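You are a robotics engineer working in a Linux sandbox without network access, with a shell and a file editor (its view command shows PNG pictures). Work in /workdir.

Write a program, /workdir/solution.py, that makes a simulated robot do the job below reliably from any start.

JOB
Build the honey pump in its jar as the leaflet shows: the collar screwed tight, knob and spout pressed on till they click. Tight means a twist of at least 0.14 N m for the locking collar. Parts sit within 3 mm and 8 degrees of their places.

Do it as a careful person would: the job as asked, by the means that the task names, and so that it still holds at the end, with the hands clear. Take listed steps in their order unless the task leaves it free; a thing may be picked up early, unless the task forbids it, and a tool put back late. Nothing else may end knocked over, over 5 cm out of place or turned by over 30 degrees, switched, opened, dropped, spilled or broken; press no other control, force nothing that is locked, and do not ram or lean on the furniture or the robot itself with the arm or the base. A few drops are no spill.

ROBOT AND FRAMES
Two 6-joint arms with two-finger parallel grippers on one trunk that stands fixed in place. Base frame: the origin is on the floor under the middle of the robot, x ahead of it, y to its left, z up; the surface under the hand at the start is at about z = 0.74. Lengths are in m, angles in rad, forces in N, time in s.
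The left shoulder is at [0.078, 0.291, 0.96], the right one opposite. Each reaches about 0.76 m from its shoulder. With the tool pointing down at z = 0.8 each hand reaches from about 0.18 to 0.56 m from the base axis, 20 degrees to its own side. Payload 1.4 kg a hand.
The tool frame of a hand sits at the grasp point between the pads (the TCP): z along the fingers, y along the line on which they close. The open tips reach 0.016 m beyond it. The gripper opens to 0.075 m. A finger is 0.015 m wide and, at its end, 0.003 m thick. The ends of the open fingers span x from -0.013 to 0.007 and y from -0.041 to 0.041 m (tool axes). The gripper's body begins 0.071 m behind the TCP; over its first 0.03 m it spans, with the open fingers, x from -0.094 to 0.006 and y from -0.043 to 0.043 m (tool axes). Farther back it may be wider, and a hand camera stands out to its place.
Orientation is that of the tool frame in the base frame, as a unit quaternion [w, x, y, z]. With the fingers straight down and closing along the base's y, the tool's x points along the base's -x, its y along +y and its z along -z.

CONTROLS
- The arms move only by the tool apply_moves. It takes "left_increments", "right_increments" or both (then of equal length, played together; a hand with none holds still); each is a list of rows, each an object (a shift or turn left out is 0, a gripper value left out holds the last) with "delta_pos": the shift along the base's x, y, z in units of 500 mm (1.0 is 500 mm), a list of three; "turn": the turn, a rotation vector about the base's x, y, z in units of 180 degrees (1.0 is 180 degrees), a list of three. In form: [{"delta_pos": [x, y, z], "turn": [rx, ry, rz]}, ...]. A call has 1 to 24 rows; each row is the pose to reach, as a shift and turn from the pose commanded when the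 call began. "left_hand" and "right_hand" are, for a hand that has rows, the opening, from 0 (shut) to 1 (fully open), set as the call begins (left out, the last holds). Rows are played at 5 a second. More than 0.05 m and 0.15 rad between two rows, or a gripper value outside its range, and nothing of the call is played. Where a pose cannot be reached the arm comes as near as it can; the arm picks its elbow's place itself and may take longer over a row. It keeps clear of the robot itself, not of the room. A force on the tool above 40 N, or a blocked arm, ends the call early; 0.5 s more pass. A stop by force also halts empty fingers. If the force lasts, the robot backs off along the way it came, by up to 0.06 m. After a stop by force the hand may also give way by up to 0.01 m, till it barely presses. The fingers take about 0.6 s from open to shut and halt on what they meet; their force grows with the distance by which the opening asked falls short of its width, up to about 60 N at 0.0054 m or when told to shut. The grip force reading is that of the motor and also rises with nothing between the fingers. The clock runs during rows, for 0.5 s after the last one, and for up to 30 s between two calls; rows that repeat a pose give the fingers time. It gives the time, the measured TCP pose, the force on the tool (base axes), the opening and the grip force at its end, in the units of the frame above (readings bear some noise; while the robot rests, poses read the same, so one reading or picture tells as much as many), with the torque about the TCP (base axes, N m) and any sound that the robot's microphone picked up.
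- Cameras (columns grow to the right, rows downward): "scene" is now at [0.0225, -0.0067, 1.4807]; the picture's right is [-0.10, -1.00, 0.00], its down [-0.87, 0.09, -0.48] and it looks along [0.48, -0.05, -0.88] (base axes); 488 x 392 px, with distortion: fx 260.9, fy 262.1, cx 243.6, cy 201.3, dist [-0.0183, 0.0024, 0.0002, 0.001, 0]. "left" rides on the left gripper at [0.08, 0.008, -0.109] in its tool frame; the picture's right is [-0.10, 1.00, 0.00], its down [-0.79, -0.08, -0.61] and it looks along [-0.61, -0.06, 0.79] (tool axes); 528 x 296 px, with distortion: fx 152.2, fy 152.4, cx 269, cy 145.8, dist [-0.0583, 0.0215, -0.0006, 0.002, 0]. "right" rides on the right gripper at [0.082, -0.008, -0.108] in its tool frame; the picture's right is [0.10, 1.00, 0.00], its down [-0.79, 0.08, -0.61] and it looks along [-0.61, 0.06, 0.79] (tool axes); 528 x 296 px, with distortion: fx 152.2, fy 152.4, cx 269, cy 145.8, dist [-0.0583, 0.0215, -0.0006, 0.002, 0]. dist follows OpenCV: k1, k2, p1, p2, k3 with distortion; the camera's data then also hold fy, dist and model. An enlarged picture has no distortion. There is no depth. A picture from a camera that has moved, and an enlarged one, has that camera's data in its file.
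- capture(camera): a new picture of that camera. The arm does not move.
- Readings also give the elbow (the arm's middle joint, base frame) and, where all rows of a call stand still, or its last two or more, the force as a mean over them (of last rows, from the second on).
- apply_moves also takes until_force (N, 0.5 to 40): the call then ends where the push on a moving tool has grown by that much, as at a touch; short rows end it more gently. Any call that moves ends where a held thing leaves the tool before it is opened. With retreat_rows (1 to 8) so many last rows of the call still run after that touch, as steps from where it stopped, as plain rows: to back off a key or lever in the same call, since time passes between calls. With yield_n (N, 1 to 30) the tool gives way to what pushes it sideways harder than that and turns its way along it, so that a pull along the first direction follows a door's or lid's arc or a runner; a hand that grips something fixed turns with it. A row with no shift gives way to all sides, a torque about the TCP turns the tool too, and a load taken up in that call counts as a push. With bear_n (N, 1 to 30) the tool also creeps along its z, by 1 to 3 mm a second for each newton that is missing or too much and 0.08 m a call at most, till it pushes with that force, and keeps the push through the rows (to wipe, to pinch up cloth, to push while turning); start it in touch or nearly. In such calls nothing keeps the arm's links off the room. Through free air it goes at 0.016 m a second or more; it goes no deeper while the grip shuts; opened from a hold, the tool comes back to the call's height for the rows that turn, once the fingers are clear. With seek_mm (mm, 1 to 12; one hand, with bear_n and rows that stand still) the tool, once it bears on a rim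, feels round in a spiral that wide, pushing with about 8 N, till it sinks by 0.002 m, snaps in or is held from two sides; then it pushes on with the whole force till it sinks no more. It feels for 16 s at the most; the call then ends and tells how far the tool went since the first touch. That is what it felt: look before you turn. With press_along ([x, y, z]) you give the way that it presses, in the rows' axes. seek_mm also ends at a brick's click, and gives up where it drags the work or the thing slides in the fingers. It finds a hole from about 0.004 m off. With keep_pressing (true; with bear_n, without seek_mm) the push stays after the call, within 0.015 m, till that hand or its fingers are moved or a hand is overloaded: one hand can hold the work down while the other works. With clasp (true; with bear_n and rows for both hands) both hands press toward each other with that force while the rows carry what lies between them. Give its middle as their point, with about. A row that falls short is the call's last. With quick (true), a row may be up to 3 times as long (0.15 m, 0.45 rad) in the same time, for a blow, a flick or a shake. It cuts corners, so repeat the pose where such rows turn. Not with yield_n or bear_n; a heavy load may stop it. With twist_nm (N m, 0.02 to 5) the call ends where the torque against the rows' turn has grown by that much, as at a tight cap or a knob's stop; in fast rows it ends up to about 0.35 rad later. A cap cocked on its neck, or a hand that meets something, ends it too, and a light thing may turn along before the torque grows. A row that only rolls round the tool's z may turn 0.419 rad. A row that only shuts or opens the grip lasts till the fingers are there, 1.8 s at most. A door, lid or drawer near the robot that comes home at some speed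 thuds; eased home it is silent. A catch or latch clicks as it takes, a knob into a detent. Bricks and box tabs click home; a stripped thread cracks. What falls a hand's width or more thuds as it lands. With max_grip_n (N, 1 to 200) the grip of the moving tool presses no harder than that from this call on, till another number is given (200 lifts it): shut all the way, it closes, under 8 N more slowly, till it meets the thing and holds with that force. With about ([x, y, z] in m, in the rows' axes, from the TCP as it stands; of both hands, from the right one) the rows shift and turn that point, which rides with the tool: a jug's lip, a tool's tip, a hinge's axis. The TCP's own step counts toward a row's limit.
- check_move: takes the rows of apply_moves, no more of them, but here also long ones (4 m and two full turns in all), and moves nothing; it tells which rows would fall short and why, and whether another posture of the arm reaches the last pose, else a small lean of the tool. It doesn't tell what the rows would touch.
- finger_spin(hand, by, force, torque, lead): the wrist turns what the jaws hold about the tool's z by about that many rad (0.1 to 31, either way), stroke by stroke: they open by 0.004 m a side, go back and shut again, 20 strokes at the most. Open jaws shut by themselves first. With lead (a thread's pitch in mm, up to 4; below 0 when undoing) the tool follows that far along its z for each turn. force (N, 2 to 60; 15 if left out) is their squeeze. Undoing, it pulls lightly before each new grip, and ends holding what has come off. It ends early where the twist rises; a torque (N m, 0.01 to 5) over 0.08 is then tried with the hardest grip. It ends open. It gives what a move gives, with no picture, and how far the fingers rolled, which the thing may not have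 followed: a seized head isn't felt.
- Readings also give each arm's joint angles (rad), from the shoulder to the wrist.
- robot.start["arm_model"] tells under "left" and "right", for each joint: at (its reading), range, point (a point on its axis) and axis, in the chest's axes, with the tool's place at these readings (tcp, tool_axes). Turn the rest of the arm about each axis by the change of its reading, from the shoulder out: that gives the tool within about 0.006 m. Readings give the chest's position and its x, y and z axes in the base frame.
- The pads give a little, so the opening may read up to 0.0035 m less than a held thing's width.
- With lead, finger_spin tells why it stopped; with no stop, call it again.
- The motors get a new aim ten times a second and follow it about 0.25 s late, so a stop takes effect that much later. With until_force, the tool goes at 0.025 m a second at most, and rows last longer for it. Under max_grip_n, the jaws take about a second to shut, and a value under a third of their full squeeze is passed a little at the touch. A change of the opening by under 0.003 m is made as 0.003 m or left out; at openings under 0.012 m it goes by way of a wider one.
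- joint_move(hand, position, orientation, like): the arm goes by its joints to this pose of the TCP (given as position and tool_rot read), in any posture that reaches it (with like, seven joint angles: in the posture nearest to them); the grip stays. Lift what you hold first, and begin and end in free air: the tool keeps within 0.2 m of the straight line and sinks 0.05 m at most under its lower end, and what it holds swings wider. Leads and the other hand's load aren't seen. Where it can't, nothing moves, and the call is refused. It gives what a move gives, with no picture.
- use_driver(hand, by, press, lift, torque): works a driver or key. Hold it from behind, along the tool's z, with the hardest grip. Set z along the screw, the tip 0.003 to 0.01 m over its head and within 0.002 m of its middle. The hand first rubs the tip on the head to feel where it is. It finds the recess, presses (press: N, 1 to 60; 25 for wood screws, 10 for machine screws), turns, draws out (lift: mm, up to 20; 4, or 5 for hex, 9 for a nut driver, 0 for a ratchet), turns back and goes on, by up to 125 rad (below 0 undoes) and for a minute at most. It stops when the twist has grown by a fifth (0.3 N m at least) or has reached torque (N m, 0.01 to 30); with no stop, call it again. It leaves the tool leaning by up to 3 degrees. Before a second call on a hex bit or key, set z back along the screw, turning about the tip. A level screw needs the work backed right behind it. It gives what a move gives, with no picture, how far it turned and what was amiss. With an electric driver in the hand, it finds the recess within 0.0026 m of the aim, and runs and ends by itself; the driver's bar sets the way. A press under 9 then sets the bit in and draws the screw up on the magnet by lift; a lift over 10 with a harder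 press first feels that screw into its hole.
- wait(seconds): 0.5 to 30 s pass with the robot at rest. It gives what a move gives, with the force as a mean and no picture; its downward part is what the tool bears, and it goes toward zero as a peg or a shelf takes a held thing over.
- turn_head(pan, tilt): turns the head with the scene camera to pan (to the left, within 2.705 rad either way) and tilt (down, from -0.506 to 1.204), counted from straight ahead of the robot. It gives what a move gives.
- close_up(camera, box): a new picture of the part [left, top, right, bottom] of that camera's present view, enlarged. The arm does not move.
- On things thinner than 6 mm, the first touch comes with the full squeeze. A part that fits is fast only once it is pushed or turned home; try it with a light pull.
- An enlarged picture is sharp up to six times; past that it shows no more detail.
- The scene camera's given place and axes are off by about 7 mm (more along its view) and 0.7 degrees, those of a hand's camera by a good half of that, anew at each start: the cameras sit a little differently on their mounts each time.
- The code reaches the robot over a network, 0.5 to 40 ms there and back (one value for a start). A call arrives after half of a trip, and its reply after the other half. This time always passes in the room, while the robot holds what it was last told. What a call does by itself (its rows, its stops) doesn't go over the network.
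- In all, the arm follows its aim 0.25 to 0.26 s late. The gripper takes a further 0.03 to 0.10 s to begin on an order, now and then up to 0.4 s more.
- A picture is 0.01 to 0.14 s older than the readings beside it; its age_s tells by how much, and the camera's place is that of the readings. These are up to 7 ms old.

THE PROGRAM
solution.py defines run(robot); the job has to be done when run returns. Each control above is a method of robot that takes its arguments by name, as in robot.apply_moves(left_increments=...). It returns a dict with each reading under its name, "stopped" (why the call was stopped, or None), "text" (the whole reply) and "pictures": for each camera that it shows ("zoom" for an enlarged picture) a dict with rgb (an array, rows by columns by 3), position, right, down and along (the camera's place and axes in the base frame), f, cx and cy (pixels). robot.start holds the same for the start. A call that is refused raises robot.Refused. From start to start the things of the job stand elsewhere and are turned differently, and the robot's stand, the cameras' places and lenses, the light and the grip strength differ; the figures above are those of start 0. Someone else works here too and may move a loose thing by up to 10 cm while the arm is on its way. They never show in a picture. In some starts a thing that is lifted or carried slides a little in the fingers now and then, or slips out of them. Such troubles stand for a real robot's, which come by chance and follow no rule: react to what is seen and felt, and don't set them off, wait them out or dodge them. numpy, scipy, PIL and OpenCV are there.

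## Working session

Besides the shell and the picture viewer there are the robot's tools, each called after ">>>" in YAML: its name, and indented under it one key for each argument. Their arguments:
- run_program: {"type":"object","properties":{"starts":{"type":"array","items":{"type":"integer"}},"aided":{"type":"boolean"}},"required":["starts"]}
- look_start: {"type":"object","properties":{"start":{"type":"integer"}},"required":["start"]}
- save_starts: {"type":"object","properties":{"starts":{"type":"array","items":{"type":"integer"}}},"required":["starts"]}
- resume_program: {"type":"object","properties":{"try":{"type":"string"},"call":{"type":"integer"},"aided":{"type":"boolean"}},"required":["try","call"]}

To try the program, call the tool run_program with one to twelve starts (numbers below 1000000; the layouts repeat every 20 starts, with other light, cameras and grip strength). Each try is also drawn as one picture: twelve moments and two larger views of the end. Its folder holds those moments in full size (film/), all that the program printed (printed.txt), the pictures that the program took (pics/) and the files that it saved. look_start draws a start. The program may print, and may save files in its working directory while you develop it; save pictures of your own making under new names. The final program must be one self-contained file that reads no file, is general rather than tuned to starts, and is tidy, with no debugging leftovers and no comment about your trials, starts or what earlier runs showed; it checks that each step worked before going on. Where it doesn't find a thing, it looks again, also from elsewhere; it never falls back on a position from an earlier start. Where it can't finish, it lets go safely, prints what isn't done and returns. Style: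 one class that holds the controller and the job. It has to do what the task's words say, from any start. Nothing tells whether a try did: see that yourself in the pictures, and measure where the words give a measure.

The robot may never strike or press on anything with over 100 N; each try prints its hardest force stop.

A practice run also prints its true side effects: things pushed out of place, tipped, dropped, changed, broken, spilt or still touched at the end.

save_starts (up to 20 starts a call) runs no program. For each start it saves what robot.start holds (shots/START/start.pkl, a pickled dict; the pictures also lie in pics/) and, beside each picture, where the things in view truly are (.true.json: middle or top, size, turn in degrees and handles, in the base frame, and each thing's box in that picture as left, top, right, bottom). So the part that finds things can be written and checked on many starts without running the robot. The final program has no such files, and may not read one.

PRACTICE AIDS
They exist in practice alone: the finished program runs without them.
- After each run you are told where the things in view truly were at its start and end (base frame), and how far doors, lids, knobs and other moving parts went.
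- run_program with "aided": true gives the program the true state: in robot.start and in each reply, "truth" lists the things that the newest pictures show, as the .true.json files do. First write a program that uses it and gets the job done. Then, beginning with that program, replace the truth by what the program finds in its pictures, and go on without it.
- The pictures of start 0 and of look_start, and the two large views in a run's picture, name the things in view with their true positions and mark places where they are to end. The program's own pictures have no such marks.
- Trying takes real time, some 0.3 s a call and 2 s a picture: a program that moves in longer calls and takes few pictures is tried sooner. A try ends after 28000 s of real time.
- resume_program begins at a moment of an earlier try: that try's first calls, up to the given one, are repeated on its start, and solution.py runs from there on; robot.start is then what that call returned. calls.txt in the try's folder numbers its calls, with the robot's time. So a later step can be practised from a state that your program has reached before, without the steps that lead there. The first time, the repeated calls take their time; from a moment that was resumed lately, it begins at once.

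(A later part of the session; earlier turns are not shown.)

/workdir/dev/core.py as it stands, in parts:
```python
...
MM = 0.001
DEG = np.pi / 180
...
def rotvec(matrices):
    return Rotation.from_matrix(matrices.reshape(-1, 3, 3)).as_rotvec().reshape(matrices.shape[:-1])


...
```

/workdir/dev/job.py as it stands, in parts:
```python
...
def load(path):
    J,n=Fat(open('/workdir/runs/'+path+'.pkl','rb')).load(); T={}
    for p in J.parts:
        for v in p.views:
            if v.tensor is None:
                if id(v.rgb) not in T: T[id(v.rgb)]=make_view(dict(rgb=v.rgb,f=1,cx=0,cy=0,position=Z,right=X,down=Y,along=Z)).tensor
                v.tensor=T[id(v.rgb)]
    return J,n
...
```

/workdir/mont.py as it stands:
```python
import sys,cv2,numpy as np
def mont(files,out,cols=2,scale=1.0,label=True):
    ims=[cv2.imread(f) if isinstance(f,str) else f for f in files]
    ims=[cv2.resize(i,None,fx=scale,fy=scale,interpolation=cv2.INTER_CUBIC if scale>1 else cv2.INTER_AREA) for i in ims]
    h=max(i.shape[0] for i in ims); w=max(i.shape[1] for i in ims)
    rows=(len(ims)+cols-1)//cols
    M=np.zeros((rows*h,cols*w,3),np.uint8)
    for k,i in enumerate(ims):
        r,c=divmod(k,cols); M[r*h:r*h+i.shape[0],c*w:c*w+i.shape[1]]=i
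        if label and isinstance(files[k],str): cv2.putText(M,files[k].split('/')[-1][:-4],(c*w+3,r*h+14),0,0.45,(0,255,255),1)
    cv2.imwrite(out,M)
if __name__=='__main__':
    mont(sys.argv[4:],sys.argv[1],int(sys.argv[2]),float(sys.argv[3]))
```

```bash
cd /workdir; ./lg 054_start77 0 9999 230 | grep -i "trouble\|survey\|plan\|set_down\|confirm lid\|confirm collar\|!!" | cut -c1-230 | head -90
```

```text
[33] survey body 0.47 0.6/0 | firs 0.50 | seco 0.36 | spri 0.46 1.9/0 | plun 0.57 1.1/0 | lid 0.78 1.5/0 | coll 0.41 1.0/0 | ring 1.56 1.0/0 | knob 1.67 0.8/0 | spou 0.38 2.5/-3
[40] plan body left [2.24 0.86] w 31.6 tilt 60 head 26 at [20.2 219.6 0.] [0. -0. 71.2] 0s
[92] plan first ball left [3.54 1.59] w 16.0 tilt 60 head -90 at [-125.2 205.3 13.3] [0. 0. 1.] 0s
[120] !! ['heard: thud'] 
[133] plan second ball right [2.44 1.03] w 16.0 tilt 60 head 15 at [-125.9 115.4 13.2] [0. 0. 1.] 0s
[176] plan spring right [1.58 0.62] w 22.0 tilt 60 head 35 at [-108.7 173.6 55.] [0. -0. -1.] 1s
[227] plan plunger right [1.47 0.65] w 9.7 tilt 60 head 70 at [-184.9 243.8 -14.] [0. 0. 1.] 1s
[285] confirm lid right 0.26 agree 0.74 0.9/0 [0.1 -0.6 -0. -0. -0. -0.]
[285] plan lid right [52.6 0.97] w 9.5 tilt 45 head -43 at [65.2 -205.9 0.] [-0. -0. -132.7] 1s
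[285] plan_drag ('right', 'tilt 50 head 2', array([-77., 21., 0.])) 2s
[313] survey lid 0.71 0.8/0 | coll 0.17 0.3/0 | ring 1.51 0.9/0 | knob 1.63 0.6/0 | spou 0.48 2.9/-3
[316] confirm lid right 0.23 agree 0.71 0.8/0 [-0.1 0.4 -0. -0. -0. -0.]
[316] plan lid right [52.78 0.97] w 9.5 tilt 45 head -43 at [64.7 -205.7 0.] [-0. -0. -133.] 1s
[316] plan_drag ('right', 'tilt 50 head 3', array([-77., 21., 0.])) 2s
[344] survey lid 0.84 0.8/0 | coll 0.22 0.3/0 | ring 1.46 0.9/0 | knob 1.63 0.6/0 | spou 0.53 2.9/-3
[347] confirm lid right 0.21 agree 0.69 0.8/0 [-0. -0. -0. -0. -0. -0.]
[347] plan lid right [31.62 0.98] w 9.5 tilt 45 head -43 at [64.3 -205.4 0.] [-0. -0. -133.3] 1s
[347] plan_drag ('right', 'tilt 50 head 3', array([-77., 21., 0.])) 3s
[377] survey lid 0.95 1.1/0 | coll 0.28 0.8/0 | ring 1.47 1.0/0 | knob 1.60 0.6/0 | spou 0.49 2.9/-3
[380] confirm lid right 0.18 agree 0.72 1.3/0 [0.1 -0.6 -0. -0. -0. -0.]
[380] plan lid right [32.98 0.98] w 9.5 tilt 45 head -44 at [63.8 -205.5 0.] [-0. -0. -133.6] 1s
[380] plan_drag ('right', 'tilt 50 head 2', array([-77., 21., 0.])) 2s
[409] survey lid 0.84 1.9/0 | coll 0.26 242.1/96 | ring 1.57 0.9/0 | knob 1.61 0.6/0 | spou 0.49 2.7/-3
[412] confirm lid right 0.25 agree 0.72 2.0/0 [-0. -0.1 0. -0. -0. -0.]
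[412] plan lid right [52.24 0.98] w 9.5 tilt 45 head -44 at [63. -205.1 0.] [-0. -0. -134.2] 1s
[412] plan_drag ('right', 'tilt 50 head 4', array([-77., 21., 0.])) 3s
[440] survey lid 0.90 1.6/0 | coll 0.32 241.3/96 | ring 1.39 1.1/0 | knob 1.51 0.6/0 | spou 0.47 2.9/-3
[443] confirm lid right 0.28 agree 0.75 1.7/0 [-0. -0.1 0. -0. -0. -0.1]
[443] plan lid right [32.84 0.99] w 9.5 tilt 45 head -44 at [63.3 -204.9 0.] [-0. -0. -134.2] 1s
[443] plan_drag ('right', 'tilt 53 head 5', array([-35., 20., 0.])) 2s
[471] survey lid 0.89 2.2/0 | coll 0.28 241.5/96 | ring 1.36 1.0/0 | knob 1.50 0.6/0 | spou 0.45 2.8/-3
[474] confirm lid right 0.28 agree 0.76 2.2/0 [-0.1 0. 0. -0. -0. -0.1]
[474] plan lid right [36.34 0.99] w 9.5 tilt 45 head -45 at [62.9 -204.6 0.] [-0. -0. -134.6] 1s
[474] plan_drag ('right', 'tilt 50 head 4', array([-77., 21., 0.])) 3s
[481] TROUBLE install_lid RuntimeError('no grip was found with which the lid goes in') bring < install
[506] survey lid 0.92 2.8/0 | coll 0.28 241.1/95 | ring 1.45 1.0/0 | knob 1.56 0.6/0 | spou 0.49 2.9/-3
[509] confirm lid right 0.28 agree 0.77 2.7/0 [-0.1 0.1 0. -0. -0. -0.1]
[509] plan lid right [37.78 1.] w 9.5 tilt 45 head -45 at [62.4 -204.2 0.] [-0. -0. -134.9] 1s
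[509] plan_drag ('right', 'tilt 51 head 3', array([-35., 20., 0.])) 2s
[536] survey lid 0.98 5.5/0 | coll 0.26 241.9/96 | ring 1.55 0.9/0 | knob 1.66 0.6/0 | spou 0.46 2.9/-3
[539] confirm lid right 0.25 agree 0.72 5.9/0 [0.1 -0.4 0. -0. -0. -0.1]
[539] plan lid right [37.74 1.08] w 9.5 tilt 45 head -47 at [59.6 -202.5 0.] [-0. -0. -136.8] 1s
[539] plan_drag ('right', 'tilt 50 head 5', array([-39., 10., 0.])) 3s
[567] survey lid 1.03 5.8/0 | coll 0.28 241.3/96 | ring 1.51 1.0/0 | knob 1.57 0.6/0 | spou 0.46 2.9/-3
[570] confirm lid right 0.20 agree 0.69 6.1/0 [0.1 -0.4 -0. -0. -0. -0.]
[570] plan lid right [38.17 1.08] w 9.5 tilt 45 head -47 at [59.4 -202.4 0.] [-0. -0. -136.9] 1s
[570] plan_drag ('right', 'tilt 50 head 4', array([-39., 10., 0.])) 2s
[598] survey lid 0.99 5.9/0 | coll 0.29 241.8/96 | ring 1.50 1.0/0 | knob 1.59 0.6/0 | spou 0.51 2.8/-3
[601] confirm lid right 0.28 agree 0.74 6.0/0 [-0. -0.1 0. -0. -0. -0.1]
[601] plan lid right [52.49 1.09] w 9.5 tilt 45 head -47 at [59.6 -202.5 0.] [-0. -0. -137.] 1s
[601] plan_drag ('right', 'tilt 50 head 5', array([-39., 10., 0.])) 3s
[628] survey lid 1.07 5.8/0 | coll 0.29 241.4/96 | ring 1.51 0.9/0 | knob 1.58 0.6/0 | spou 0.52 2.8/-3
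[631] confirm lid right 0.29 agree 0.79 5.8/0 [-0. -0. 0. -0. -0. -0.1]
[631] plan lid right [31.15 1.09] w 9.5 tilt 45 head -47 at [59.7 -202.4 0.] [-0. -0. -137.] 1s
[631] plan_drag ('right', 'tilt 51 head 4', array([-39., 10., 0.])) 3s
[660] survey lid 0.95 6.4/0 | coll 0.31 241.3/96 | ring 1.50 1.0/0 | knob 1.56 0.6/0 | spou 0.50 2.9/-3
[663] confirm lid right 0.30 agree 0.73 6.7/0 [0. -0.3 0. -0. -0. -0.1]
[663] plan lid right [28.75 3.13] w 48.8 tilt 39 head 43 at [59.1 -202. 0.] [-0. -0. -137.3] 1s
[663] plan_drag ('right', 'tilt 51 head 5', array([-39., 10., 0.])) 3s
[692] survey lid 0.92 7.0/0 | coll 0.31 241.1/96 | ring 1.52 0.9/0 | knob 1.46 0.6/0 | spou 0.52 2.9/-3
[695] confirm lid right 0.25 agree 0.71 7.1/0 [-0.1 -0. 0. -0. -0. -0.]
[695] plan lid right [28.11 2.52] w 48.8 tilt 39 head 43 at [58.6 -201.9 0.] [-0. -0. -137.4] 1s
[695] plan_drag ('right', 'tilt 50 head 5', array([-39., 10., 0.])) 3s
[702] TROUBLE install_lid RuntimeError('no grip was found with which the lid goes in') bring < install
[727] survey lid 0.95 7.0/0 | coll 0.28 241.1/96 | ring 1.52 1.0/0 | knob 1.66 0.6/0 | spou 0.48 2.9/-3
[730] confirm lid right 0.23 agree 0.70 7.1/0 [-0. -0.2 0. -0. -0. -0.1]
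[730] plan lid right [30.18 2.36] w 48.8 tilt 39 head 42 at [58.6 -201.9 0.] [-0. -0. -137.6] 1s
[730] plan_drag ('right', 'tilt 51 head 3', array([-69., 40., 0.])) 2s
[758] survey lid 0.98 7.4/0 | coll 0.27 240.9/96 | ring 1.55 1.0/0 | knob 1.67 0.6/0 | spou 0.47 3.0/-3
[761] confirm lid right 0.25 agree 0.71 7.8/0 [0.1 -0.4 0. -0. -0. -0.1]
[761] plan lid right [28.04 1.22] w 9.5 tilt 38 head -48 at [58. -201.6 0.] [-0. -0. -137.8] 1s
[761] plan_drag None 3s
[765] confirm lid right 0.34 agree 0.68 7.8/0 [-0. -0. -0. 0. 0. -0.]
[779] set_down True [19.5 -196.5 0.6] [0.1 0.1 -140.1] (np.float64(inf),)
[782] confirm lid right 0.29 agree 0.58 46.6/0 [0.7 0.1 -0.6 0. -0.1 -0.3]
[782] plan lid right [31.65 0.78] w 48.8 tilt 46 head 40 at [19.1 -197. 0.] [-0. -0. -140.3] 1s
[782] plan_drag None 3s
[786] confirm lid right 0.22 agree 0.69 46.1/0 [-0. 0.6 -0. 0. 0. -0.1]
[801] set_down True [14.6 -240.2 -0.] [-0.6 -0.2 139.7] (np.float64(inf),)
[804] confirm lid right 0.31 agree 0.57 65.1/27 [-8.9 0.9 25.4 29.2 -15.3 -121.5]
[804] plan lid right [10.4 1.] w 48.8 tilt 55 head 29 at [20.5 -246.7 25.4] [19.9 17.8 15.3] 1s
[808] confirm lid right 0.06 agree 0.26 GONE
[808] TROUBLE install_lid RuntimeError('the lid was not where it had been') pick < bring < install
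[835] survey lid 1.00 61.4/0 | coll 0.23 242.7/96 | ring 1.48 1.0/0 | knob 1.46 0.6/0 | spou 0.47 2.8/-3
[838] confirm lid right 0.32 agree 0.79 61.4/0 [0.1 -0. 0. -0. -0. 0.1]
[838] plan lid right [21.29 0.93] w 9.5 tilt 37 head 50 at [15.5 -241.4 0.] [0. -0. 140.] 1s
[842] confirm lid right 0.21 agree 0.68 61.4/0 [-0. 0.1 0. -0. -0. 0.1]
[856] set_down True [34.7 -239.5 0.1] [0. -0.3 119.9] (np.float64(inf),)
[859] confirm lid right 0.40 agree 0.85 47.1/0 [3.7 2.2 -0.1 0.2 0.2 0.5]
[859] plan lid right [24.14 0.96] w 9.5 tilt 30 head 30 at [30.9 -237.5 0.] [0. 0. 120.5] 1s
```

```bash
cd /workdir; ./lg 054_start66 0 40 260; ./lg 054_start66 420 530 200;  cd dev; python3 -c "
from kit import *
import pickle
for L in range(20):
    P=pickle.load(open(f'poses{L}.pkl','rb'))
    F=P['spout'] if isinstance(P,dict) else None
    print(L,(F[:3,3]/MM).round(),F[2,:3].round(2),'| collar',(P['collar'][:3,3]/MM).round(),P['collar'][2,2].round(1),'| lid',(P['lid'][:3,3]/MM).round(),(rotvec(P['lid'][:3,:3])/DEG).round())
"
```

```text
[7] DONE find_kit t=3
[33] survey body 0.35 0.5/0 | firs 0.42 | seco 0.22 | spri 0.54 0.8/0 | plun 0.75 0.9/0 | lid 0.77 1.2/0 | coll 0.00 | ring 1.69 1.0/0 | knob 1.93 0.8/0 | spou 0.52 2.1/-2
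[420] watch lid 0.84 [-0.9 1.4 90.6] [-0.2 -0.1 0.] [0.88 0.79 0.87]
[420] DONE install_lid t=563
[428] confirm collar right 0.29 agree 0.72 [9.7 -4.2 26.6 36.9 -173. 2.1]
[428] plan collar left [inf inf] w 42.3 tilt 134 head 11 at [223.8 -177. 0.8] [0.7 0.13 0.7] 11s
[428] plan_drag None 0s
[428] TROUBLE install_collar RuntimeError('no hand can get at the collar') pick < bring < install
[436] confirm collar right -0.15 agree 0.00 GONE
[457] survey coll 0.27 | ring 1.65 0.9/0 | knob 1.93 0.7/0 | spou 0.55 2.0/-2
[460] confirm collar right 0.42 agree 0.66 [-0.7 -0.4 0. 0. 0. 80.5]
[460] plan collar right [23.62 8.85] w 42.3 tilt 25 head 47 SKEW25 at [86.3 -56.6 0.] [-0. 0. 1.] 9s
[460] plan_drag ('right', 'tilt 55 head 65', array([-0., -120., 0.])) 3s
[465] line_up 3 [-0.5 0. 21.1] -> [0.5 0.4 2.1]
[468] glide 2.0 [-3.8 -1.1 -10.4] F [-2.2, -0.1, 1.1] [0.0, -0.03, 0.0]
[490] survey coll 0.21 | ring 1.63 0.9/0 | knob 2.00 0.7/0 | spou 0.47 1.9/-3
[493] confirm collar right 0.39 agree 0.62 [-0.6 0.7 -0. -0. 0. 6.2]
[493] plan collar right [23.54 8.7] w 42.3 tilt 25 head 53 SKEW25 at [86.1 -59.5 0.] [-0. 0. 1.] 11s
[493] plan_drag ('right', 'tilt 60 head 66', array([-0., -120., 0.])) 4s
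[496] line_up 1 [-0.1 -0.4 18.3] -> [-0.5 -0.2 0.6]
[499] glide 2.0 [-3.2 -1. -8.2] F [-1.9, 0.9, 1.4] [0.01, 0.0, 0.03]
[521] survey coll 0.43 | ring 1.61 1.0/0 | knob 1.95 0.7/0 | spou 0.53 1.8/-3
[524] confirm collar right 0.37 agree 0.50 [-0.3 0.3 0. 0. -0. 0.1]
[524] plan collar right [9.23 5.13] w 42.3 tilt 39 head 83 SKEW14 at [81.9 -84.1 0.] [0. 0. 1.] 10s
[528] confirm collar right 0.22 agree 0.47 [-0. -0. -0. -0. 0. 0.]
0 [-217.   14.   -0.] [ 0.   -0.98  0.17] | collar [ -40. -279.   -4.] 0.9 | lid [  65. -225.    0.] [ 0. -0.  7.]
1 [-175. -165.   16.] [ 0.   -0.97 -0.26] | collar [-116. -247.    0.] 1.0 | lid [ -18. -227.    0.] [  -0.   -0. -177.]
2 [-97. -48.  16.] [ 0.   -0.97 -0.26] | collar [141. -21. -14.] 1.0 | lid [  74. -213.    0.] [ 0.  0. 64.]
3 [-203. -242.    2.] [ 0.   -0.97 -0.26] | collar [-182. -175.   -5.] 0.9 | lid [  77. -215.    0.] [ 0. -0. 96.]
4 [ -39. -203.   16.] [ 0.   -0.97 -0.26] | collar [ 121. -111.   -3.] 0.9 | lid [  35. -175.    0.] [ 0.  0. -0.]
5 [-130. -180.   16.] [ 0.   -0.97 -0.26] | collar [-175. -269.   -5.] 0.9 | lid [  34. -175.    0.] [0. 0. 0.]
6 [-178. -120.    6.] [-0.14 -0.93 -0.35] | collar [-53. 308.   3.] 0.3 | lid [  47. -226.    0.] [  0.  -0. 139.]
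7 [-199.  -23.   -0.] [-0.19 -0.96  0.22] | collar [-175.  -75.   -2.] 0.8 | lid [  73. -234.    0.] [  -0.    0. -117.]
8 [-165. -217.   12.] [ 0.15 -0.99  0.03] | collar [-191. -168.    7.] -0.0 | lid [  73. -214.    0.] [  0.  -0. -47.]
9 [-179. -226.    4.] [ 0.   -0.97 -0.26] | collar [-160. -145.    0.] 1.0 | lid [  49. -195.    0.] [  -0.   -0. -143.]
10 [ -87. -275.   16.] [ 0.   -0.97 -0.26] | collar [-182. -135.   -4.] 0.9 | lid [118. -95.   0.] [ 1. 14.  2.]
11 [-79.  60.  16.] [ 0.   -0.97 -0.26] | collar [ -86. -276.   -3.] 0.8 | lid [  35. -175.    0.] [ 0. -0. -0.]
12 [-216. -191.    2.] [-0.2  -0.92 -0.33] | collar [-182.  -91.   -4.] 0.9 | lid [  70. -165.    0.] [  -0.    0. -177.]
13 [-180.   17.    6.] [ 0.   -0.93 -0.36] | collar [ -64. -153.    0.] 1.0 | lid [  70. -189.    0.] [ -0.  -0. -91.]
14 [-191. -162.   -1.] [ 0.07 -0.93  0.37] | collar [ -51. -281.   -5.] 0.9 | lid [  76. -175.    0.] [  -0.   -0. -104.]
15 [-165. -228.   16.] [ 0.   -0.97 -0.26] | collar [-181.    3.   -5.] 0.9 | lid [  93. -217.    0.] [ -0.  -0. -94.]
16 [-193. -226.   -2.] [-0.04 -0.94  0.34] | collar [-167.  -37.    0.] 1.0 | lid [  40. -201.    0.] [ -0.   0. 162.]
17 [-205. -147.   -2.] [ 0.14 -0.96  0.26] | collar [100. -57.   0.] 1.0 | lid [  65. -205.    0.] [  -0.   -0. -133.]
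18 [-136. -155.   16.] [ 0.   -0.97 -0.26] | collar [-125. -106.    0.] 1.0 | lid [  34. -175.    0.] [ 0. -0. -0.]
19 [-189.   24.   12.] [ 0.14 -0.96  0.26] | collar [ -20. -190.    0.] 1.0 | lid [ 108. -197.   -0.] [  -0.    0. -167.]
```

```bash
cd /workdir; ./lg 054_start77 859 9999 200 | grep -i "trouble\|survey\|plan\|set_down\|confirm\|!!\|DONE" | cut -c1-200 | head -50; ./lg 054_start62 0 9999 200 | grep -A12 "plan collar" | head -60; ls runs/054_start77/*.png
```

```text
[859] confirm lid right 0.40 agree 0.85 47.1/0 [3.7 2.2 -0.1 0.2 0.2 0.5]
[859] plan lid right [24.14 0.96] w 9.5 tilt 30 head 30 at [30.9 -237.5 0.] [0. 0. 120.5] 1s
[863] confirm lid right 0.41 agree 0.85 46.7/0 [0. -0.4 -0. -0. -0. -0.]
[876] set_down True [27.6 -235.3 0.3] [-0.1 -0. 140.1] (np.float64(inf),)
[879] confirm lid right 0.28 agree 0.77 49.3/0 [1.4 0.9 -0.3 0. -0. -0.1]
[879] plan lid right [24.59 0.93] w 9.5 tilt 37 head 50 at [25.9 -235.1 0.] [0. 0. 140.] 1s
[883] confirm lid right 0.36 agree 0.73 49.1/0 [0.1 -0.2 -0. -0. -0. -0.]
[900] set_down True [17. -178.1 0.3] [-0.1 -0.6 59.9] (np.float64(inf),)
[903] confirm lid right 0.27 agree 0.63 54.9/0 [-1.1 -0.1 -0.3 0.4 0.5 -0.3]
[903] plan lid right [11.29 1.18] w 48.8 tilt 53 head 60 at [16.5 -179.1 0.] [0. -0. 59.6] 1s
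[907] confirm lid right 0.29 agree 0.67 54.4/0 [-0. -0.6 0. 0. 0. 0.]
[954] DONE install_lid t=1384
[962] confirm collar right -0.21 agree 0.04 GONE
[983] survey coll 0.00 | ring 1.55 1.0/0 | knob 1.70 0.6/0 | spou 0.52 2.7/-3
[1001] survey coll 0.00 | ring 2.45 0.9/0 | knob 3.02 0.6/0 | spou 0.98 2.8/-3
[1019] survey coll 0.00 | ring 3.08 0.9/0 | knob 4.22 0.6/0 | spou 1.38 2.8/-3
[1037] survey coll 0.77 154.2/39 | ring 4.28 0.9/0 | knob 5.31 0.6/0 | spou 1.71 2.8/-3
[1040] confirm collar right -0.09 agree 0.09 GONE
[1040] TROUBLE install_collar RuntimeError('the collar was not found') locate < bring < install
[1065] survey coll 0.00 | ring 1.51 1.0/0 | knob 1.63 0.6/0 | spou 0.53 2.8/-3
[1083] survey coll 0.00 | ring 2.47 0.9/0 | knob 2.92 0.7/0 | spou 0.93 2.9/-3
[1101] survey coll 0.00 | ring 3.08 0.8/0 | knob 4.08 0.6/0 | spou 1.14 2.8/-3
[1119] survey coll 0.00 | ring 4.15 0.8/0 | knob 5.29 0.6/0 | spou 1.52 2.8/-3
[1119] TROUBLE install_collar RuntimeError('the collar was not found') locate < bring < install
[1143] survey coll 0.00 | ring 1.41 1.0/0 | knob 1.62 0.6/0 | spou 0.43 2.7/-3
[1161] survey coll 0.00 | ring 2.46 0.8/0 | knob 3.00 0.7/0 | spou 0.74 2.8/-3
[1179] survey coll 0.40 170.4/90 | ring 3.08 0.8/0 | knob 4.18 0.7/0 | spou 1.03 2.8/-3
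[1182] confirm collar right -0.14 agree 0.03 GONE
[1201] survey coll 0.00 | ring 4.14 0.8/0 | knob 5.39 0.6/0 | spou 1.34 2.8/-3
[1201] TROUBLE install_collar RuntimeError('the collar was not found') locate < bring < install
KeyError: 'too many troubles'
[496] plan collar left [inf inf] w 42.3 tilt 180 head -79 at [140.7 -22.2 -14.] [-0. -0. 1.] 9s
[496] plan_drag ('right', 'tilt 56 head 37', array([-0., -120., 0.])) 1s
[504] line_up 6 [-2.7 -5.1 12.1] -> [-1.3 0.7 -1.2]
[507] glide 2.0 [1.1 5.8 1.7] F [0.5, 1.6, 1.6] [0.02, 0.02, 0.01]
[529] survey coll 0.47 114.9/0 | ring 1.51 1.2/0 | knob 1.31 1.1/-9 | spou 0.73 2.3/0
[532] confirm collar right 0.30 agree 0.45 114.6/0 [-0. 0.2 0. -0. 0. -155.7]
[532] plan collar right [2.9 1.46] w 42.3 tilt 45 head 21 at [134.4 -136.5 -14.] [0. 0. 1.] 0s
[536] confirm collar right 0.16 agree 0.24 114.4/0 [-0.4 -0. -0. -0. 0. 0.]
[540] line_up 3 [1.8 0.3 2.8] -> [0.6 -1.4 -2.6]
[543] line_up 2 [0.4 -1. -2.] -> [-0.2 -0.2 1.6]
[545] grasp 42.3 -> 42.1 57N
[549] measure collar slip [-1. -0.1 0.1 0.3 0.1 -0.4] at [128.2 -137.8 12.3] [1.8 1.] agree [0.81 0.59]
[553] put collar right tilt 45 head 30 14.0 cost 1.1
[561] measure collar slip [-0.4 0.1 0.7 -0.2 -0.4 0.2] at [-7. 18.6 157.] [1.8 0.5] agree [0.77 0.62 0.7] host [0.1 20.2 82.4] [0.01 -0. 1.]
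[565] line_up 3 [-3.8 -0.1 -6.] -> [0.7 -0.6 0.2]
[570] measure collar slip [0.1 -0.2 -0.2 -0.1 -0. 0.1] at [1.8 18.7 150.] [-0.1 -0.2] agree [0.77 0.69 0.71] host [0.2 20.2 83.] [0. 0.01 1.]
[574] line_up 4 [1.5 -2. -0.] -> [-0.2 -0.6 1.4]
[579] measure collar slip [0. 0.2 -0.1 -0. -0.1 0.] at [-0.2 20. 151.2] [-0. 0.] agree [0.78 0.71 0.78] host [0.1 20.1 83.2] [0. 0. 1.]
[585] measure collar slip [-0.4 -0.2 0.6 0. -0.2 -0.1] at [1.5 20.9 137.6] [-0.5 0.1] agree [0.74 0.67 0.62] host [-0.5 -1.1 4.] [-0. -0.1 -0.1]
--
[628] plan collar right [1.96 0.68] w 42.3 tilt 45 head 30 at [16.2 -201.5 0.] [0. 0. 1.] 0s
[632] confirm collar right 0.31 agree 0.63 217.7/0 [-0.9 0.4 0. 0. -0. 0.]
[639] line_up 5 [0.9 1. 1.5] -> [-0.7 -0.4 -0.9]
[641] grasp 42.3 -> 42.1 57N
[645] measure collar slip [0.1 -0.1 0.1 0.5 -0.1 -0.5] at [10.5 -203.6 34.6] [1.3 0.7] agree [0.78 0.92]
[649] put collar right tilt 45 head 30 14.0 cost 1.2
[656] measure collar slip [1.5 0. 2. -0.2 -1.8 0.1] at [-3. 18.5 160.1] [-0. -0.8] agree [0.71 0.65 0.66] host [-0.1 19.9 84.3] [0. -0.01 1.]
[660] line_up 3 [-2. -1.3 -0.5] -> [-0.2 -0. 2.2]
[665] measure collar slip [0.1 0.1 -0.1 -0.2 0.5 0.1] at [-0.6 18.5 152.7] [0.6 0.2] agree [0.8 0.57 0.71] host [-0.4 19.7 84.3] [0.01 -0.01 1.]
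[671] measure collar slip [0.2 0.1 -0.4 -0. -0.1 -0.1] at [0.1 19.6 139.] [-0. -0.2] agree [0.78 0.66 0.85] host [-0.5 -1.1 3.9] [-0.1 -0.1 -0.2]
[677] measure collar slip [0.4 -0. -0.8 -0.1 0.2 0.] at [-1.3 18.9 120.] [0. -0.2] agree [0.73 0.66 0.61] host [-0.6 -1. 3.9] [-0. -0.1 -1.2]
[685] line_up 8 [-0.9 -0.1 -1.] -> [-0.6 0.4 -0.8]
[690] measure collar slip [-0.3 0. 0.5 -0.1 0. -0.] at [-0.4 19.6 119.7] [0.1 0.1] agree [0.7 0.58 0.82] host [-0.7 -1.2 3.9] [-0. -0.1 -2.3]
runs/054_start77/film.png
runs/054_start77/survey1001.png
runs/054_start77/survey1019.png
runs/054_start77/survey1037.png
runs/054_start77/survey1065.png
runs/054_start77/survey1083.png
runs/054_start77/survey1101.png
runs/054_start77/survey1119.png
runs/054_start77/survey1143.png
runs/054_start77/survey1161.png
runs/054_start77/survey1179.png
runs/054_start77/survey1201.png
runs/054_start77/survey313.png
runs/054_start77/survey33.png
runs/054_start77/survey344.png
runs/054_start77/survey377.png
runs/054_start77/survey409.png
runs/054_start77/survey440.png
runs/054_start77/survey471.png
runs/054_start77/survey506.png
runs/054_start77/survey536.png
runs/054_start77/survey567.png
runs/054_start77/survey598.png
runs/054_start77/survey628.png
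runs/054_start77/survey660.png
runs/054_start77/survey692.png
runs/054_start77/survey727.png
runs/054_start77/survey758.png
runs/054_start77/survey835.png
runs/054_start77/survey983.png
```

View /workdir/runs/054_start77/survey983.png

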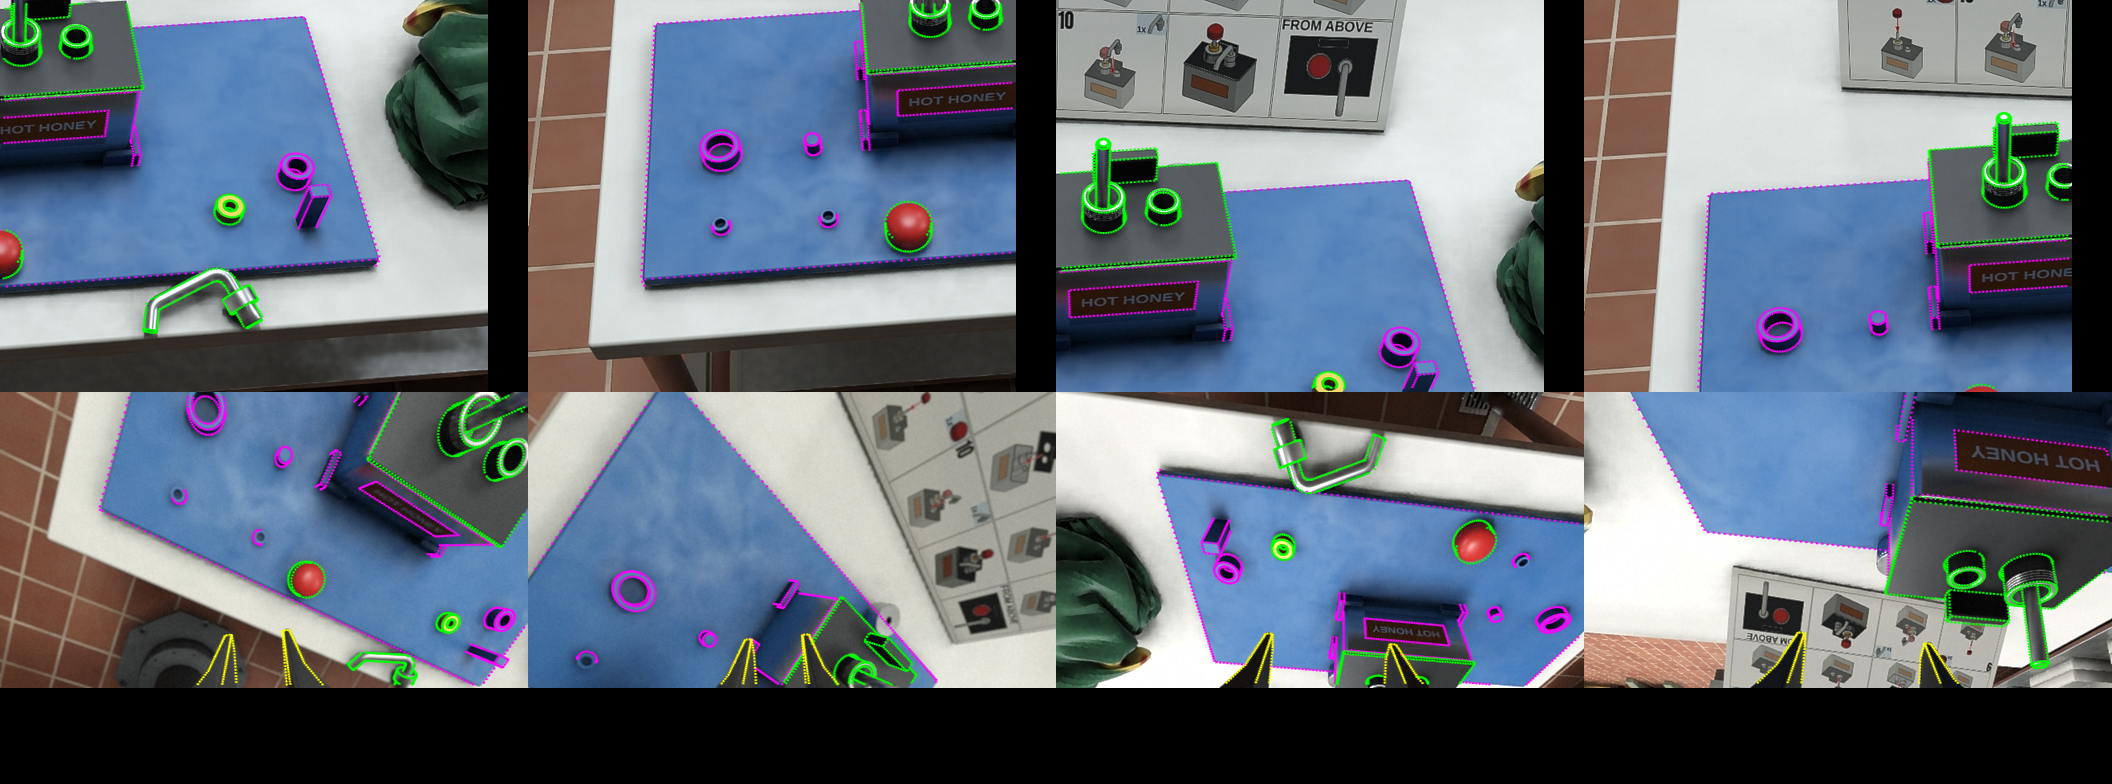

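View /workdir/runs/054_start77/survey1001.png

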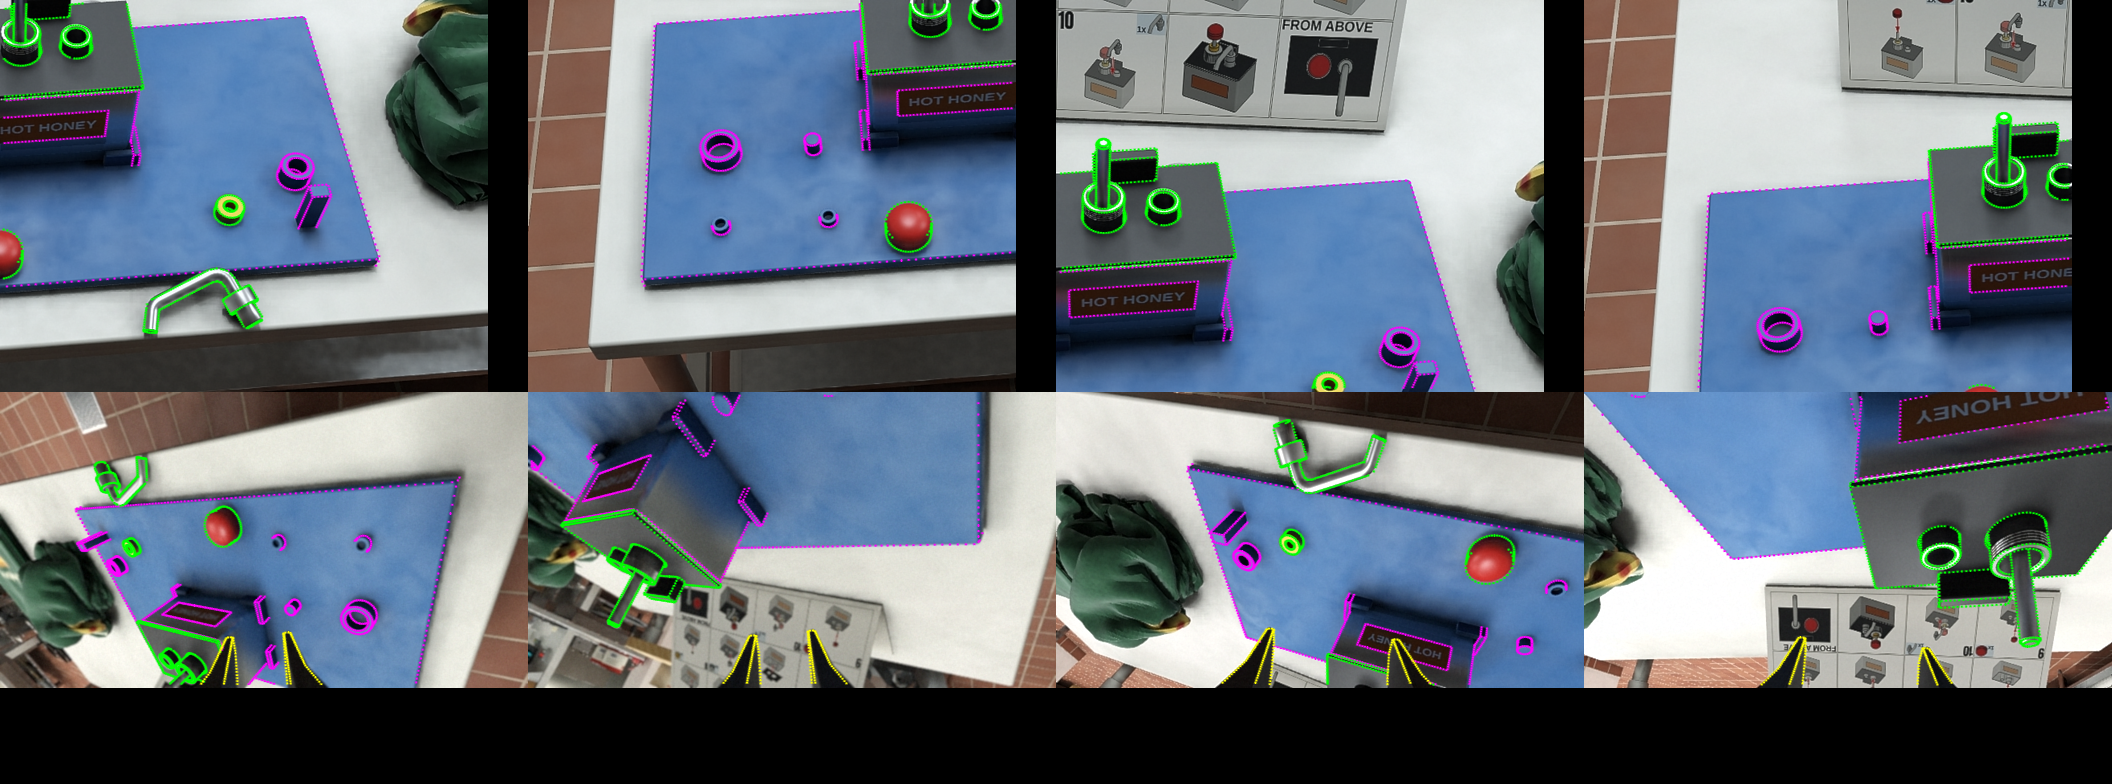

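```bash
cd /workdir; for s in 62 76 70 68; do echo "=== $s"; ./lg 054_start$s 0 9999 190 | grep -B7 TROUBLE | cut -c1-190; done
```

```text
=== 62
[239] plan plunger left [1.59 0.72] w 9.7 tilt 45 head 41 at [-162.8 250.3 0.] [-0. 0. 1.] 0s
[243] confirm plunger left 0.21 agree 0.64 0.9/0 [0. -0.1 -0. 0. 0. 0.]
[248] line_up 3 [-0.7 1.7 -1.8] -> [0.5 -0.1 1.1]
[250] grasp 9.7 -> 9.0 60N
[254] measure plunger slip [0.5 -0.4 -0.3 -0.4 -2.6 0.3] at [-160.5 249.9 47.3] [-1.6 -1.7] agree [0.71 0.76]
[258] put plunger left tilt 42 head -30 35.0 cost 0.8
[259] !! ['heard: thud', 'stopped in row 11 (left hand): the held thing left the tool; the commanded pose is now the measured one'] 
[260] TROUBLE install_plunger RuntimeError('the plunger slipped out of the fingers') send < drive < follow < travel < put < install
--
[579] measure collar slip [0. 0.2 -0.1 -0. -0.1 0.] at [-0.2 20. 151.2] [-0. 0.] agree [0.78 0.71 0.78] host [0.1 20.1 83.2] [0. 0. 1.]
[585] measure collar slip [-0.4 -0.2 0.6 0. -0.2 -0.1] at [1.5 20.9 137.6] [-0.5 0.1] agree [0.74 0.67 0.62] host [-0.5 -1.1 4.] [-0. -0.1 -0.1]
[591] line_up 5 [-0.2 1.4 -0.8] -> [-0.6 0. -2.2]
[596] measure collar slip [-0.1 -0.1 0. -0.1 -0.1 0.1] at [-0.4 18.1 118.6] [-0.1 -0.3] agree [0.75 0.68 0.35] host [0.4 -0.8 4.] [-0. -0.1 -0.8]
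[603] line_up 7 [-0.9 -1.2 -2.4] -> [0.2 0.4 1.3]
[608] measure collar slip [-0.2 0.8 0.5 -0.2 0.6 0.2] at [-0.1 21.4 121.9] [0.6 -0.] agree [0.8 0.64 0.73] host [0.5 -0.8 4.] [-0. -0.1 -0.7]
[612] line_up 4 [-0.6 2.2 1.] -> [0.1 2.3 6.5]
[612] TROUBLE install_collar RuntimeError('the right hand has met something') line_up < align < put < install
=== 76
[33] survey body 0.41 0.7/0 | firs 0.28 | seco 0.21 | spri 0.44 1.4/-0 | plun 0.69 0.7/0 | lid 1.06 0.9/0 | coll 1.10 0.6/0 | ring 1.08 1.6/-0 | knob 2.00 1.0/0 | spou 0.51 3.5/-1
[33] DONE find_parts t=31
[40] confirm body left 0.29 agree 0.63 1.1/0 [-0.3 0.5 0. -0. -0. -0.1]
[40] plan body left [7.54 0.64] w 31.6 tilt 45 head -43 at [98.7 265.8 0.] [-0. -0. -102.8] 4s
[44] confirm body left 0.21 agree 0.61 1.2/0 [-0.1 0.1 -0. -0. -0. -0.]
[50] line_up 4 [0.3 0.5 2.] -> [0.5 -0.9 -0.6]
[53] grasp 31.6 -> 45.2 0N
[53] TROUBLE install_body RuntimeError('the fingers missed the part') grasp < pick < bring < install
--
[78] measure body slip [0.2 -0. -1.6 -1.9 -0.6 -0.9] at [90.9 266.9 34.4] [0.7 -0.7] agree [0.72 0.73]
[83] set_down True [24.1 233.1 -1.] [-0.1 -0.2 -60.] (np.float64(inf),)
[86] confirm body left 0.29 agree 0.64 81.8/0 [-2. -1. 1. -0. 0.2 -0.3]
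[86] plan body left [2.17 0.77] w 31.6 tilt 60 head -75 at [22.2 234.4 0.] [-0. -0. -60.2] 0s
[91] confirm body left 0.21 agree 0.78 79.8/0 [-0. 2. 0. 0. 0. -0.1]
[95] line_up 2 [-1.4 -0.4 0.3] -> [-0.1 -0. -0.9]
[98] grasp 31.6 -> 46.0 0N
[98] TROUBLE install_body RuntimeError('the fingers missed the part') grasp < pick < bring < install
=== 70
[336] watch plunger 0.68 [-0.3 21.1 84.1] [-0. 0. 1.] [0.73 0.65 0.66]
[336] DONE install_plunger t=451
[344] confirm lid right 0.40 agree 0.80 1.3/-1 [0.2 -0.2 -0.2 0.1 -0. 0.1]
[344] plan lid right [11.39 4.2] w 48.8 tilt 39 head 3 SKEW14 at [118.7 -94.7 -0.9] [0.2 13.4 2.1] 1s
[348] confirm lid right 0.28 agree 0.76 1.3/-1 [-0.1 -0. 0.1 0. 0. -0.]
[350] line_up 1 [-2.7 -0.3 -4.] -> [-0.5 -0.1 -1.6]
[354] grasp 48.8 -> 62.6 0N
[354] TROUBLE install_lid RuntimeError('the fingers missed the part') grasp < pick < bring < install
[364] confirm lid right 0.33 agree 0.70 1.3/-1 [0. 0.1 -0. -0. -0. -0.1]
[364] plan lid right [17.15 6.78] w 48.8 tilt 46 head 39 SKEW25 at [118.7 -94.6 -0.8] [0.1 13.4 2.] 1s
[368] confirm lid right 0.16 agree 0.55 1.3/-1 [0.1 -0.1 -0.1 0. -0. 0.]
[376] line_up 6 [-0.7 -1.4 1.4] -> [1. 0.6 0.4]
[379] grasp 48.8 -> 62.4 0N
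[379] TROUBLE install_lid RuntimeError('the fingers missed the part') grasp < pick < bring < install
=== 68
[420] measure collar slip [-0. -0.1 0. -0. -0. 0.1] at [-3.3 20.9 149.8] [-0.3 -0.5] agree [0.51 0.] host [-0.1 21.3 82.5] [0. -0.01 1.]
[424] line_up 4 [-3.6 0.3 0.4] -> [-0.2 0.8 -0.2]
[428] measure collar slip [0.6 0. -0.6 -0. -0.9 0.3] at [-0.2 21.2 134.8] [-1. 0.] agree [0.55 0.81] host [1. 1.9 4.3] [0. -0.2 -0.6]
[431] line_up 2 [1.1 0.4 3.] -> [-0.4 -0.2 -1.9]
[434] measure collar slip [-0.8 0. 0.8 0. 1.2 -0.1] at [1. 22.2 119.6] [1.3 -0.5] agree [0.57 0.89] host [1.3 1.7 4.3] [0. -0.2 -0.4]
[436] !! ['the right tool went since the first touch: [-0.0003, 0.0, -0.0001]'] 
[441] measure collar slip [-1.9 -0.5 0.2 -0. 12.3 2.6] at [-4.8 22.2 123.4] [12.1 -5.1] agree [0.5 0.95] host [1.4 0.8 4.3] [0. -0.2 -0.5]
[441] TROUBLE install_collar RuntimeError("the right arm can't reach that far") drive < line_up < align < put < install
--
[738] glide 33 [-1.2 -6.6 -12.1] F [-2.9, 3.3, 28.0] [-0.15, -0.43, 0.06]
[739] glide 33 [0.3 -5.6 -11.8] F [-3.7, 1.3, 27.0] [-0.1, -0.46, 0.0]
[740] glide 33 [-0.9 -9.4 -11.4] F [-1.6, 3.6, 26.4] [-0.21, -0.32, 0.01]
[741] glide 33 [-2.3 -6.2 -12.4] F [-3.1, 0.5, 26.9] [-0.26, -0.43, -0.01]
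[742] glide 33 [3.7 -9. -11.4] F [-3.8, 2.1, 27.2] [-0.08, -0.42, 0.03]
[744] !! ['heard: thud'] 
[750] watch knob 0.21 nowhere [0.19 0.24 0.]
[750] TROUBLE install_knob RuntimeError('the knob is not home') leave < install
```

```bash
cd /workdir; ls runs/054_start76 | head -30; sed -n '49,55p;95,100p' runs/054_start76/calls.txt | cut -c1-260;  sed -n '350,356p;376,381p' runs/054_start70/calls.txt | cut -c1-260; ./lg 054_start68 700 800 200; ./lg 054_start68 410 445 200
```

```text
body.pkl
calls.txt
collar.pkl
film
film.png
find_parts.pkl
first_ball.pkl
knob.pkl
lid.pkl
log.txt
peer204_fi_1.pk
peer244_se_1.pk
peer303_sp_1.pk
pics
plunger.pkl
printed.txt
ring.pkl
s
second_ball.pkl
solution.py
spout.pkl
spring.pkl
survey33.png
tighten_collar.pkl
49 71.6 s apply_moves
50 73.3 s apply_moves
51 74.7 s apply_moves
52 75.6 s apply_moves
53 77.5 s apply_moves
54 81.6 s apply_moves
55 81.6 s close_up
95 155.0 s apply_moves
96 157.0 s apply_moves
97 157.9 s apply_moves
98 159.6 s apply_moves
99 163.8 s apply_moves
100 163.8 s close_up
350 481.1 s apply_moves
351 482.2 s apply_moves
352 484.0 s apply_moves
353 484.7 s apply_moves
354 487.4 s apply_moves
355 488.4 s apply_moves
356 490.5 s apply_moves
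376 525.2 s apply_moves
377 527.1 s apply_moves
378 528.1 s apply_moves
379 530.8 s apply_moves
380 534.6 s apply_moves
381 534.6 s close_up
[703] measure knob slip [-1.4 0.7 2.4 -0.8 -2.1 1.] at [1.3 20.2 184.1] [-2.7 0.2] agree [0.72 0.55 0.] host [-1.1 21.3 96.3] [-0.01 0.01 1.]
[711] line_up 8 [3.3 -1.5 -2.2] -> [1.4 -0.1 1.7]
[716] measure knob slip [0.9 -1.1 -1.8 0.8 1.9 -1.1] at [-3.4 21.8 188.] [2.1 0.1] agree [0.69 0.64 0.] host [-1.8 21.5 99.9] [0.04 -0.02 1.]
[718] line_up 2 [-5. 1.7 -1.9] -> [-0.4 0.4 1.4]
[723] measure knob slip [-1.3 -0.4 2.1 0.2 -1. -0.3] at [3.4 18.2 191.1] [-1. 1.1] agree [0.65 0.68 0.] host [-1.9 21.4 102.] [0.02 0. 1.]
[727] line_up 4 [3.3 -3.5 -0.9] -> [0.3 0.1 1.4]
[729] in, offset [0.4 -0.3 -12.4] helpers 1
[730] glide 9 [-2.2 -1.1 -7.6] F [-0.8, 0.1, 6.6] [-0.07, -0.12, 0.02]
[731] glide 12 [-1.9 -0.8 -7.6] F [-0.7, -0.7, 8.9] [-0.11, -0.14, 0.02]
[732] glide 15 [-1.9 -0.8 -7.6] F [0.4, 0.8, 12.3] [-0.15, -0.18, 0.0]
[733] glide 18 [-0.1 -1.9 -7.4] F [-0.6, 1.8, 18.2] [-0.08, -0.28, 0.02]
[734] glide 21 [-0.4 -2.6 -7.5] F [-0.9, 0.0, 19.3] [-0.1, -0.29, -0.03]
[735] glide 24 [-1.5 -4.1 -8.] F [-0.7, 1.1, 22.5] [-0.17, -0.25, 0.01]
[736] glide 27 [-2.2 -4.5 -12.1] F [-0.9, -1.5, 23.2] [-0.2, -0.34, 0.01]
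[737] glide 30 [-1.6 -5.2 -12.] F [-0.4, 3.5, 26.6] [-0.18, -0.34, 0.01]
[738] glide 33 [-1.2 -6.6 -12.1] F [-2.9, 3.3, 28.0] [-0.15, -0.43, 0.06]
[739] glide 33 [0.3 -5.6 -11.8] F [-3.7, 1.3, 27.0] [-0.1, -0.46, 0.0]
[740] glide 33 [-0.9 -9.4 -11.4] F [-1.6, 3.6, 26.4] [-0.21, -0.32, 0.01]
[741] glide 33 [-2.3 -6.2 -12.4] F [-3.1, 0.5, 26.9] [-0.26, -0.43, -0.01]
[742] glide 33 [3.7 -9. -11.4] F [-3.8, 2.1, 27.2] [-0.08, -0.42, 0.03]
[744] !! ['heard: thud'] 
[750] watch knob 0.21 nowhere [0.19 0.24 0.]
[750] TROUBLE install_knob RuntimeError('the knob is not home') leave < install
[760] watch knob 0.07 nowhere [0.08 0.05]
[781] survey knob 2.24 198.2/-32 | spou 0.21 2.6/-1
[784] confirm knob right 0.36 agree 0.72 198.3/-32 [0.3 -0.1 -0. 0. 0. 128.9]
[784] plan knob left [4.89 0.93] w 38.0 tilt 45 head -45 at [-24.6 121.3 0.] [-0. -0. 1.] 0s
[789] confirm knob left 0.05 agree 0.67 198.3/-32 [-0.1 -0.1 0. 0. -0. -0.1]
[793] grasp 38.0 -> 37.0 51N
[797] measure knob slip [-3.4 -0.2 0.8 0.4 -0.5 -0.4] at [-24.1 124.2 40.2] [1. -0.4] agree [0.73 0.82]
[412] measure collar slip [-0. 0.1 0. -0. 0. -0.2] at [1.5 21.5 150.3] [-0. 0.3] agree [0.54 0.05] host [-0.2 21.2 82.5] [-0.01 0. 1.]
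[413] line_up 1 [2.6 0.1 0.9] -> [-0.1 -0.7 -0.5]
[416] measure collar slip [0.1 -0.1 -0.1 -0.1 -0. 0.1] at [-1.3 20.7 149.2] [0.1 0.3] agree [0.52 0.06] host [-0.4 21.1 82.5] [-0.03 0. 1.]
[417] line_up 1 [1.8 -0.5 -0.2] -> [-0.4 -0.5 0.2]
[420] measure collar slip [-0. -0.1 0. -0. -0. 0.1] at [-3.3 20.9 149.8] [-0.3 -0.5] agree [0.51 0.] host [-0.1 21.3 82.5] [0. -0.01 1.]
[424] line_up 4 [-3.6 0.3 0.4] -> [-0.2 0.8 -0.2]
[428] measure collar slip [0.6 0. -0.6 -0. -0.9 0.3] at [-0.2 21.2 134.8] [-1. 0.] agree [0.55 0.81] host [1. 1.9 4.3] [0. -0.2 -0.6]
[431] line_up 2 [1.1 0.4 3.] -> [-0.4 -0.2 -1.9]
[434] measure collar slip [-0.8 0. 0.8 0. 1.2 -0.1] at [1. 22.2 119.6] [1.3 -0.5] agree [0.57 0.89] host [1.3 1.7 4.3] [0. -0.2 -0.4]
[436] !! ['the right tool went since the first touch: [-0.0003, 0.0, -0.0001]'] 
[441] measure collar slip [-1.9 -0.5 0.2 -0. 12.3 2.6] at [-4.8 22.2 123.4] [12.1 -5.1] agree [0.5 0.95] host [1.4 0.8 4.3] [0. -0.2 -0.5]
[441] TROUBLE install_collar RuntimeError("the right arm can't reach that far") drive < line_up < align < put < install
```

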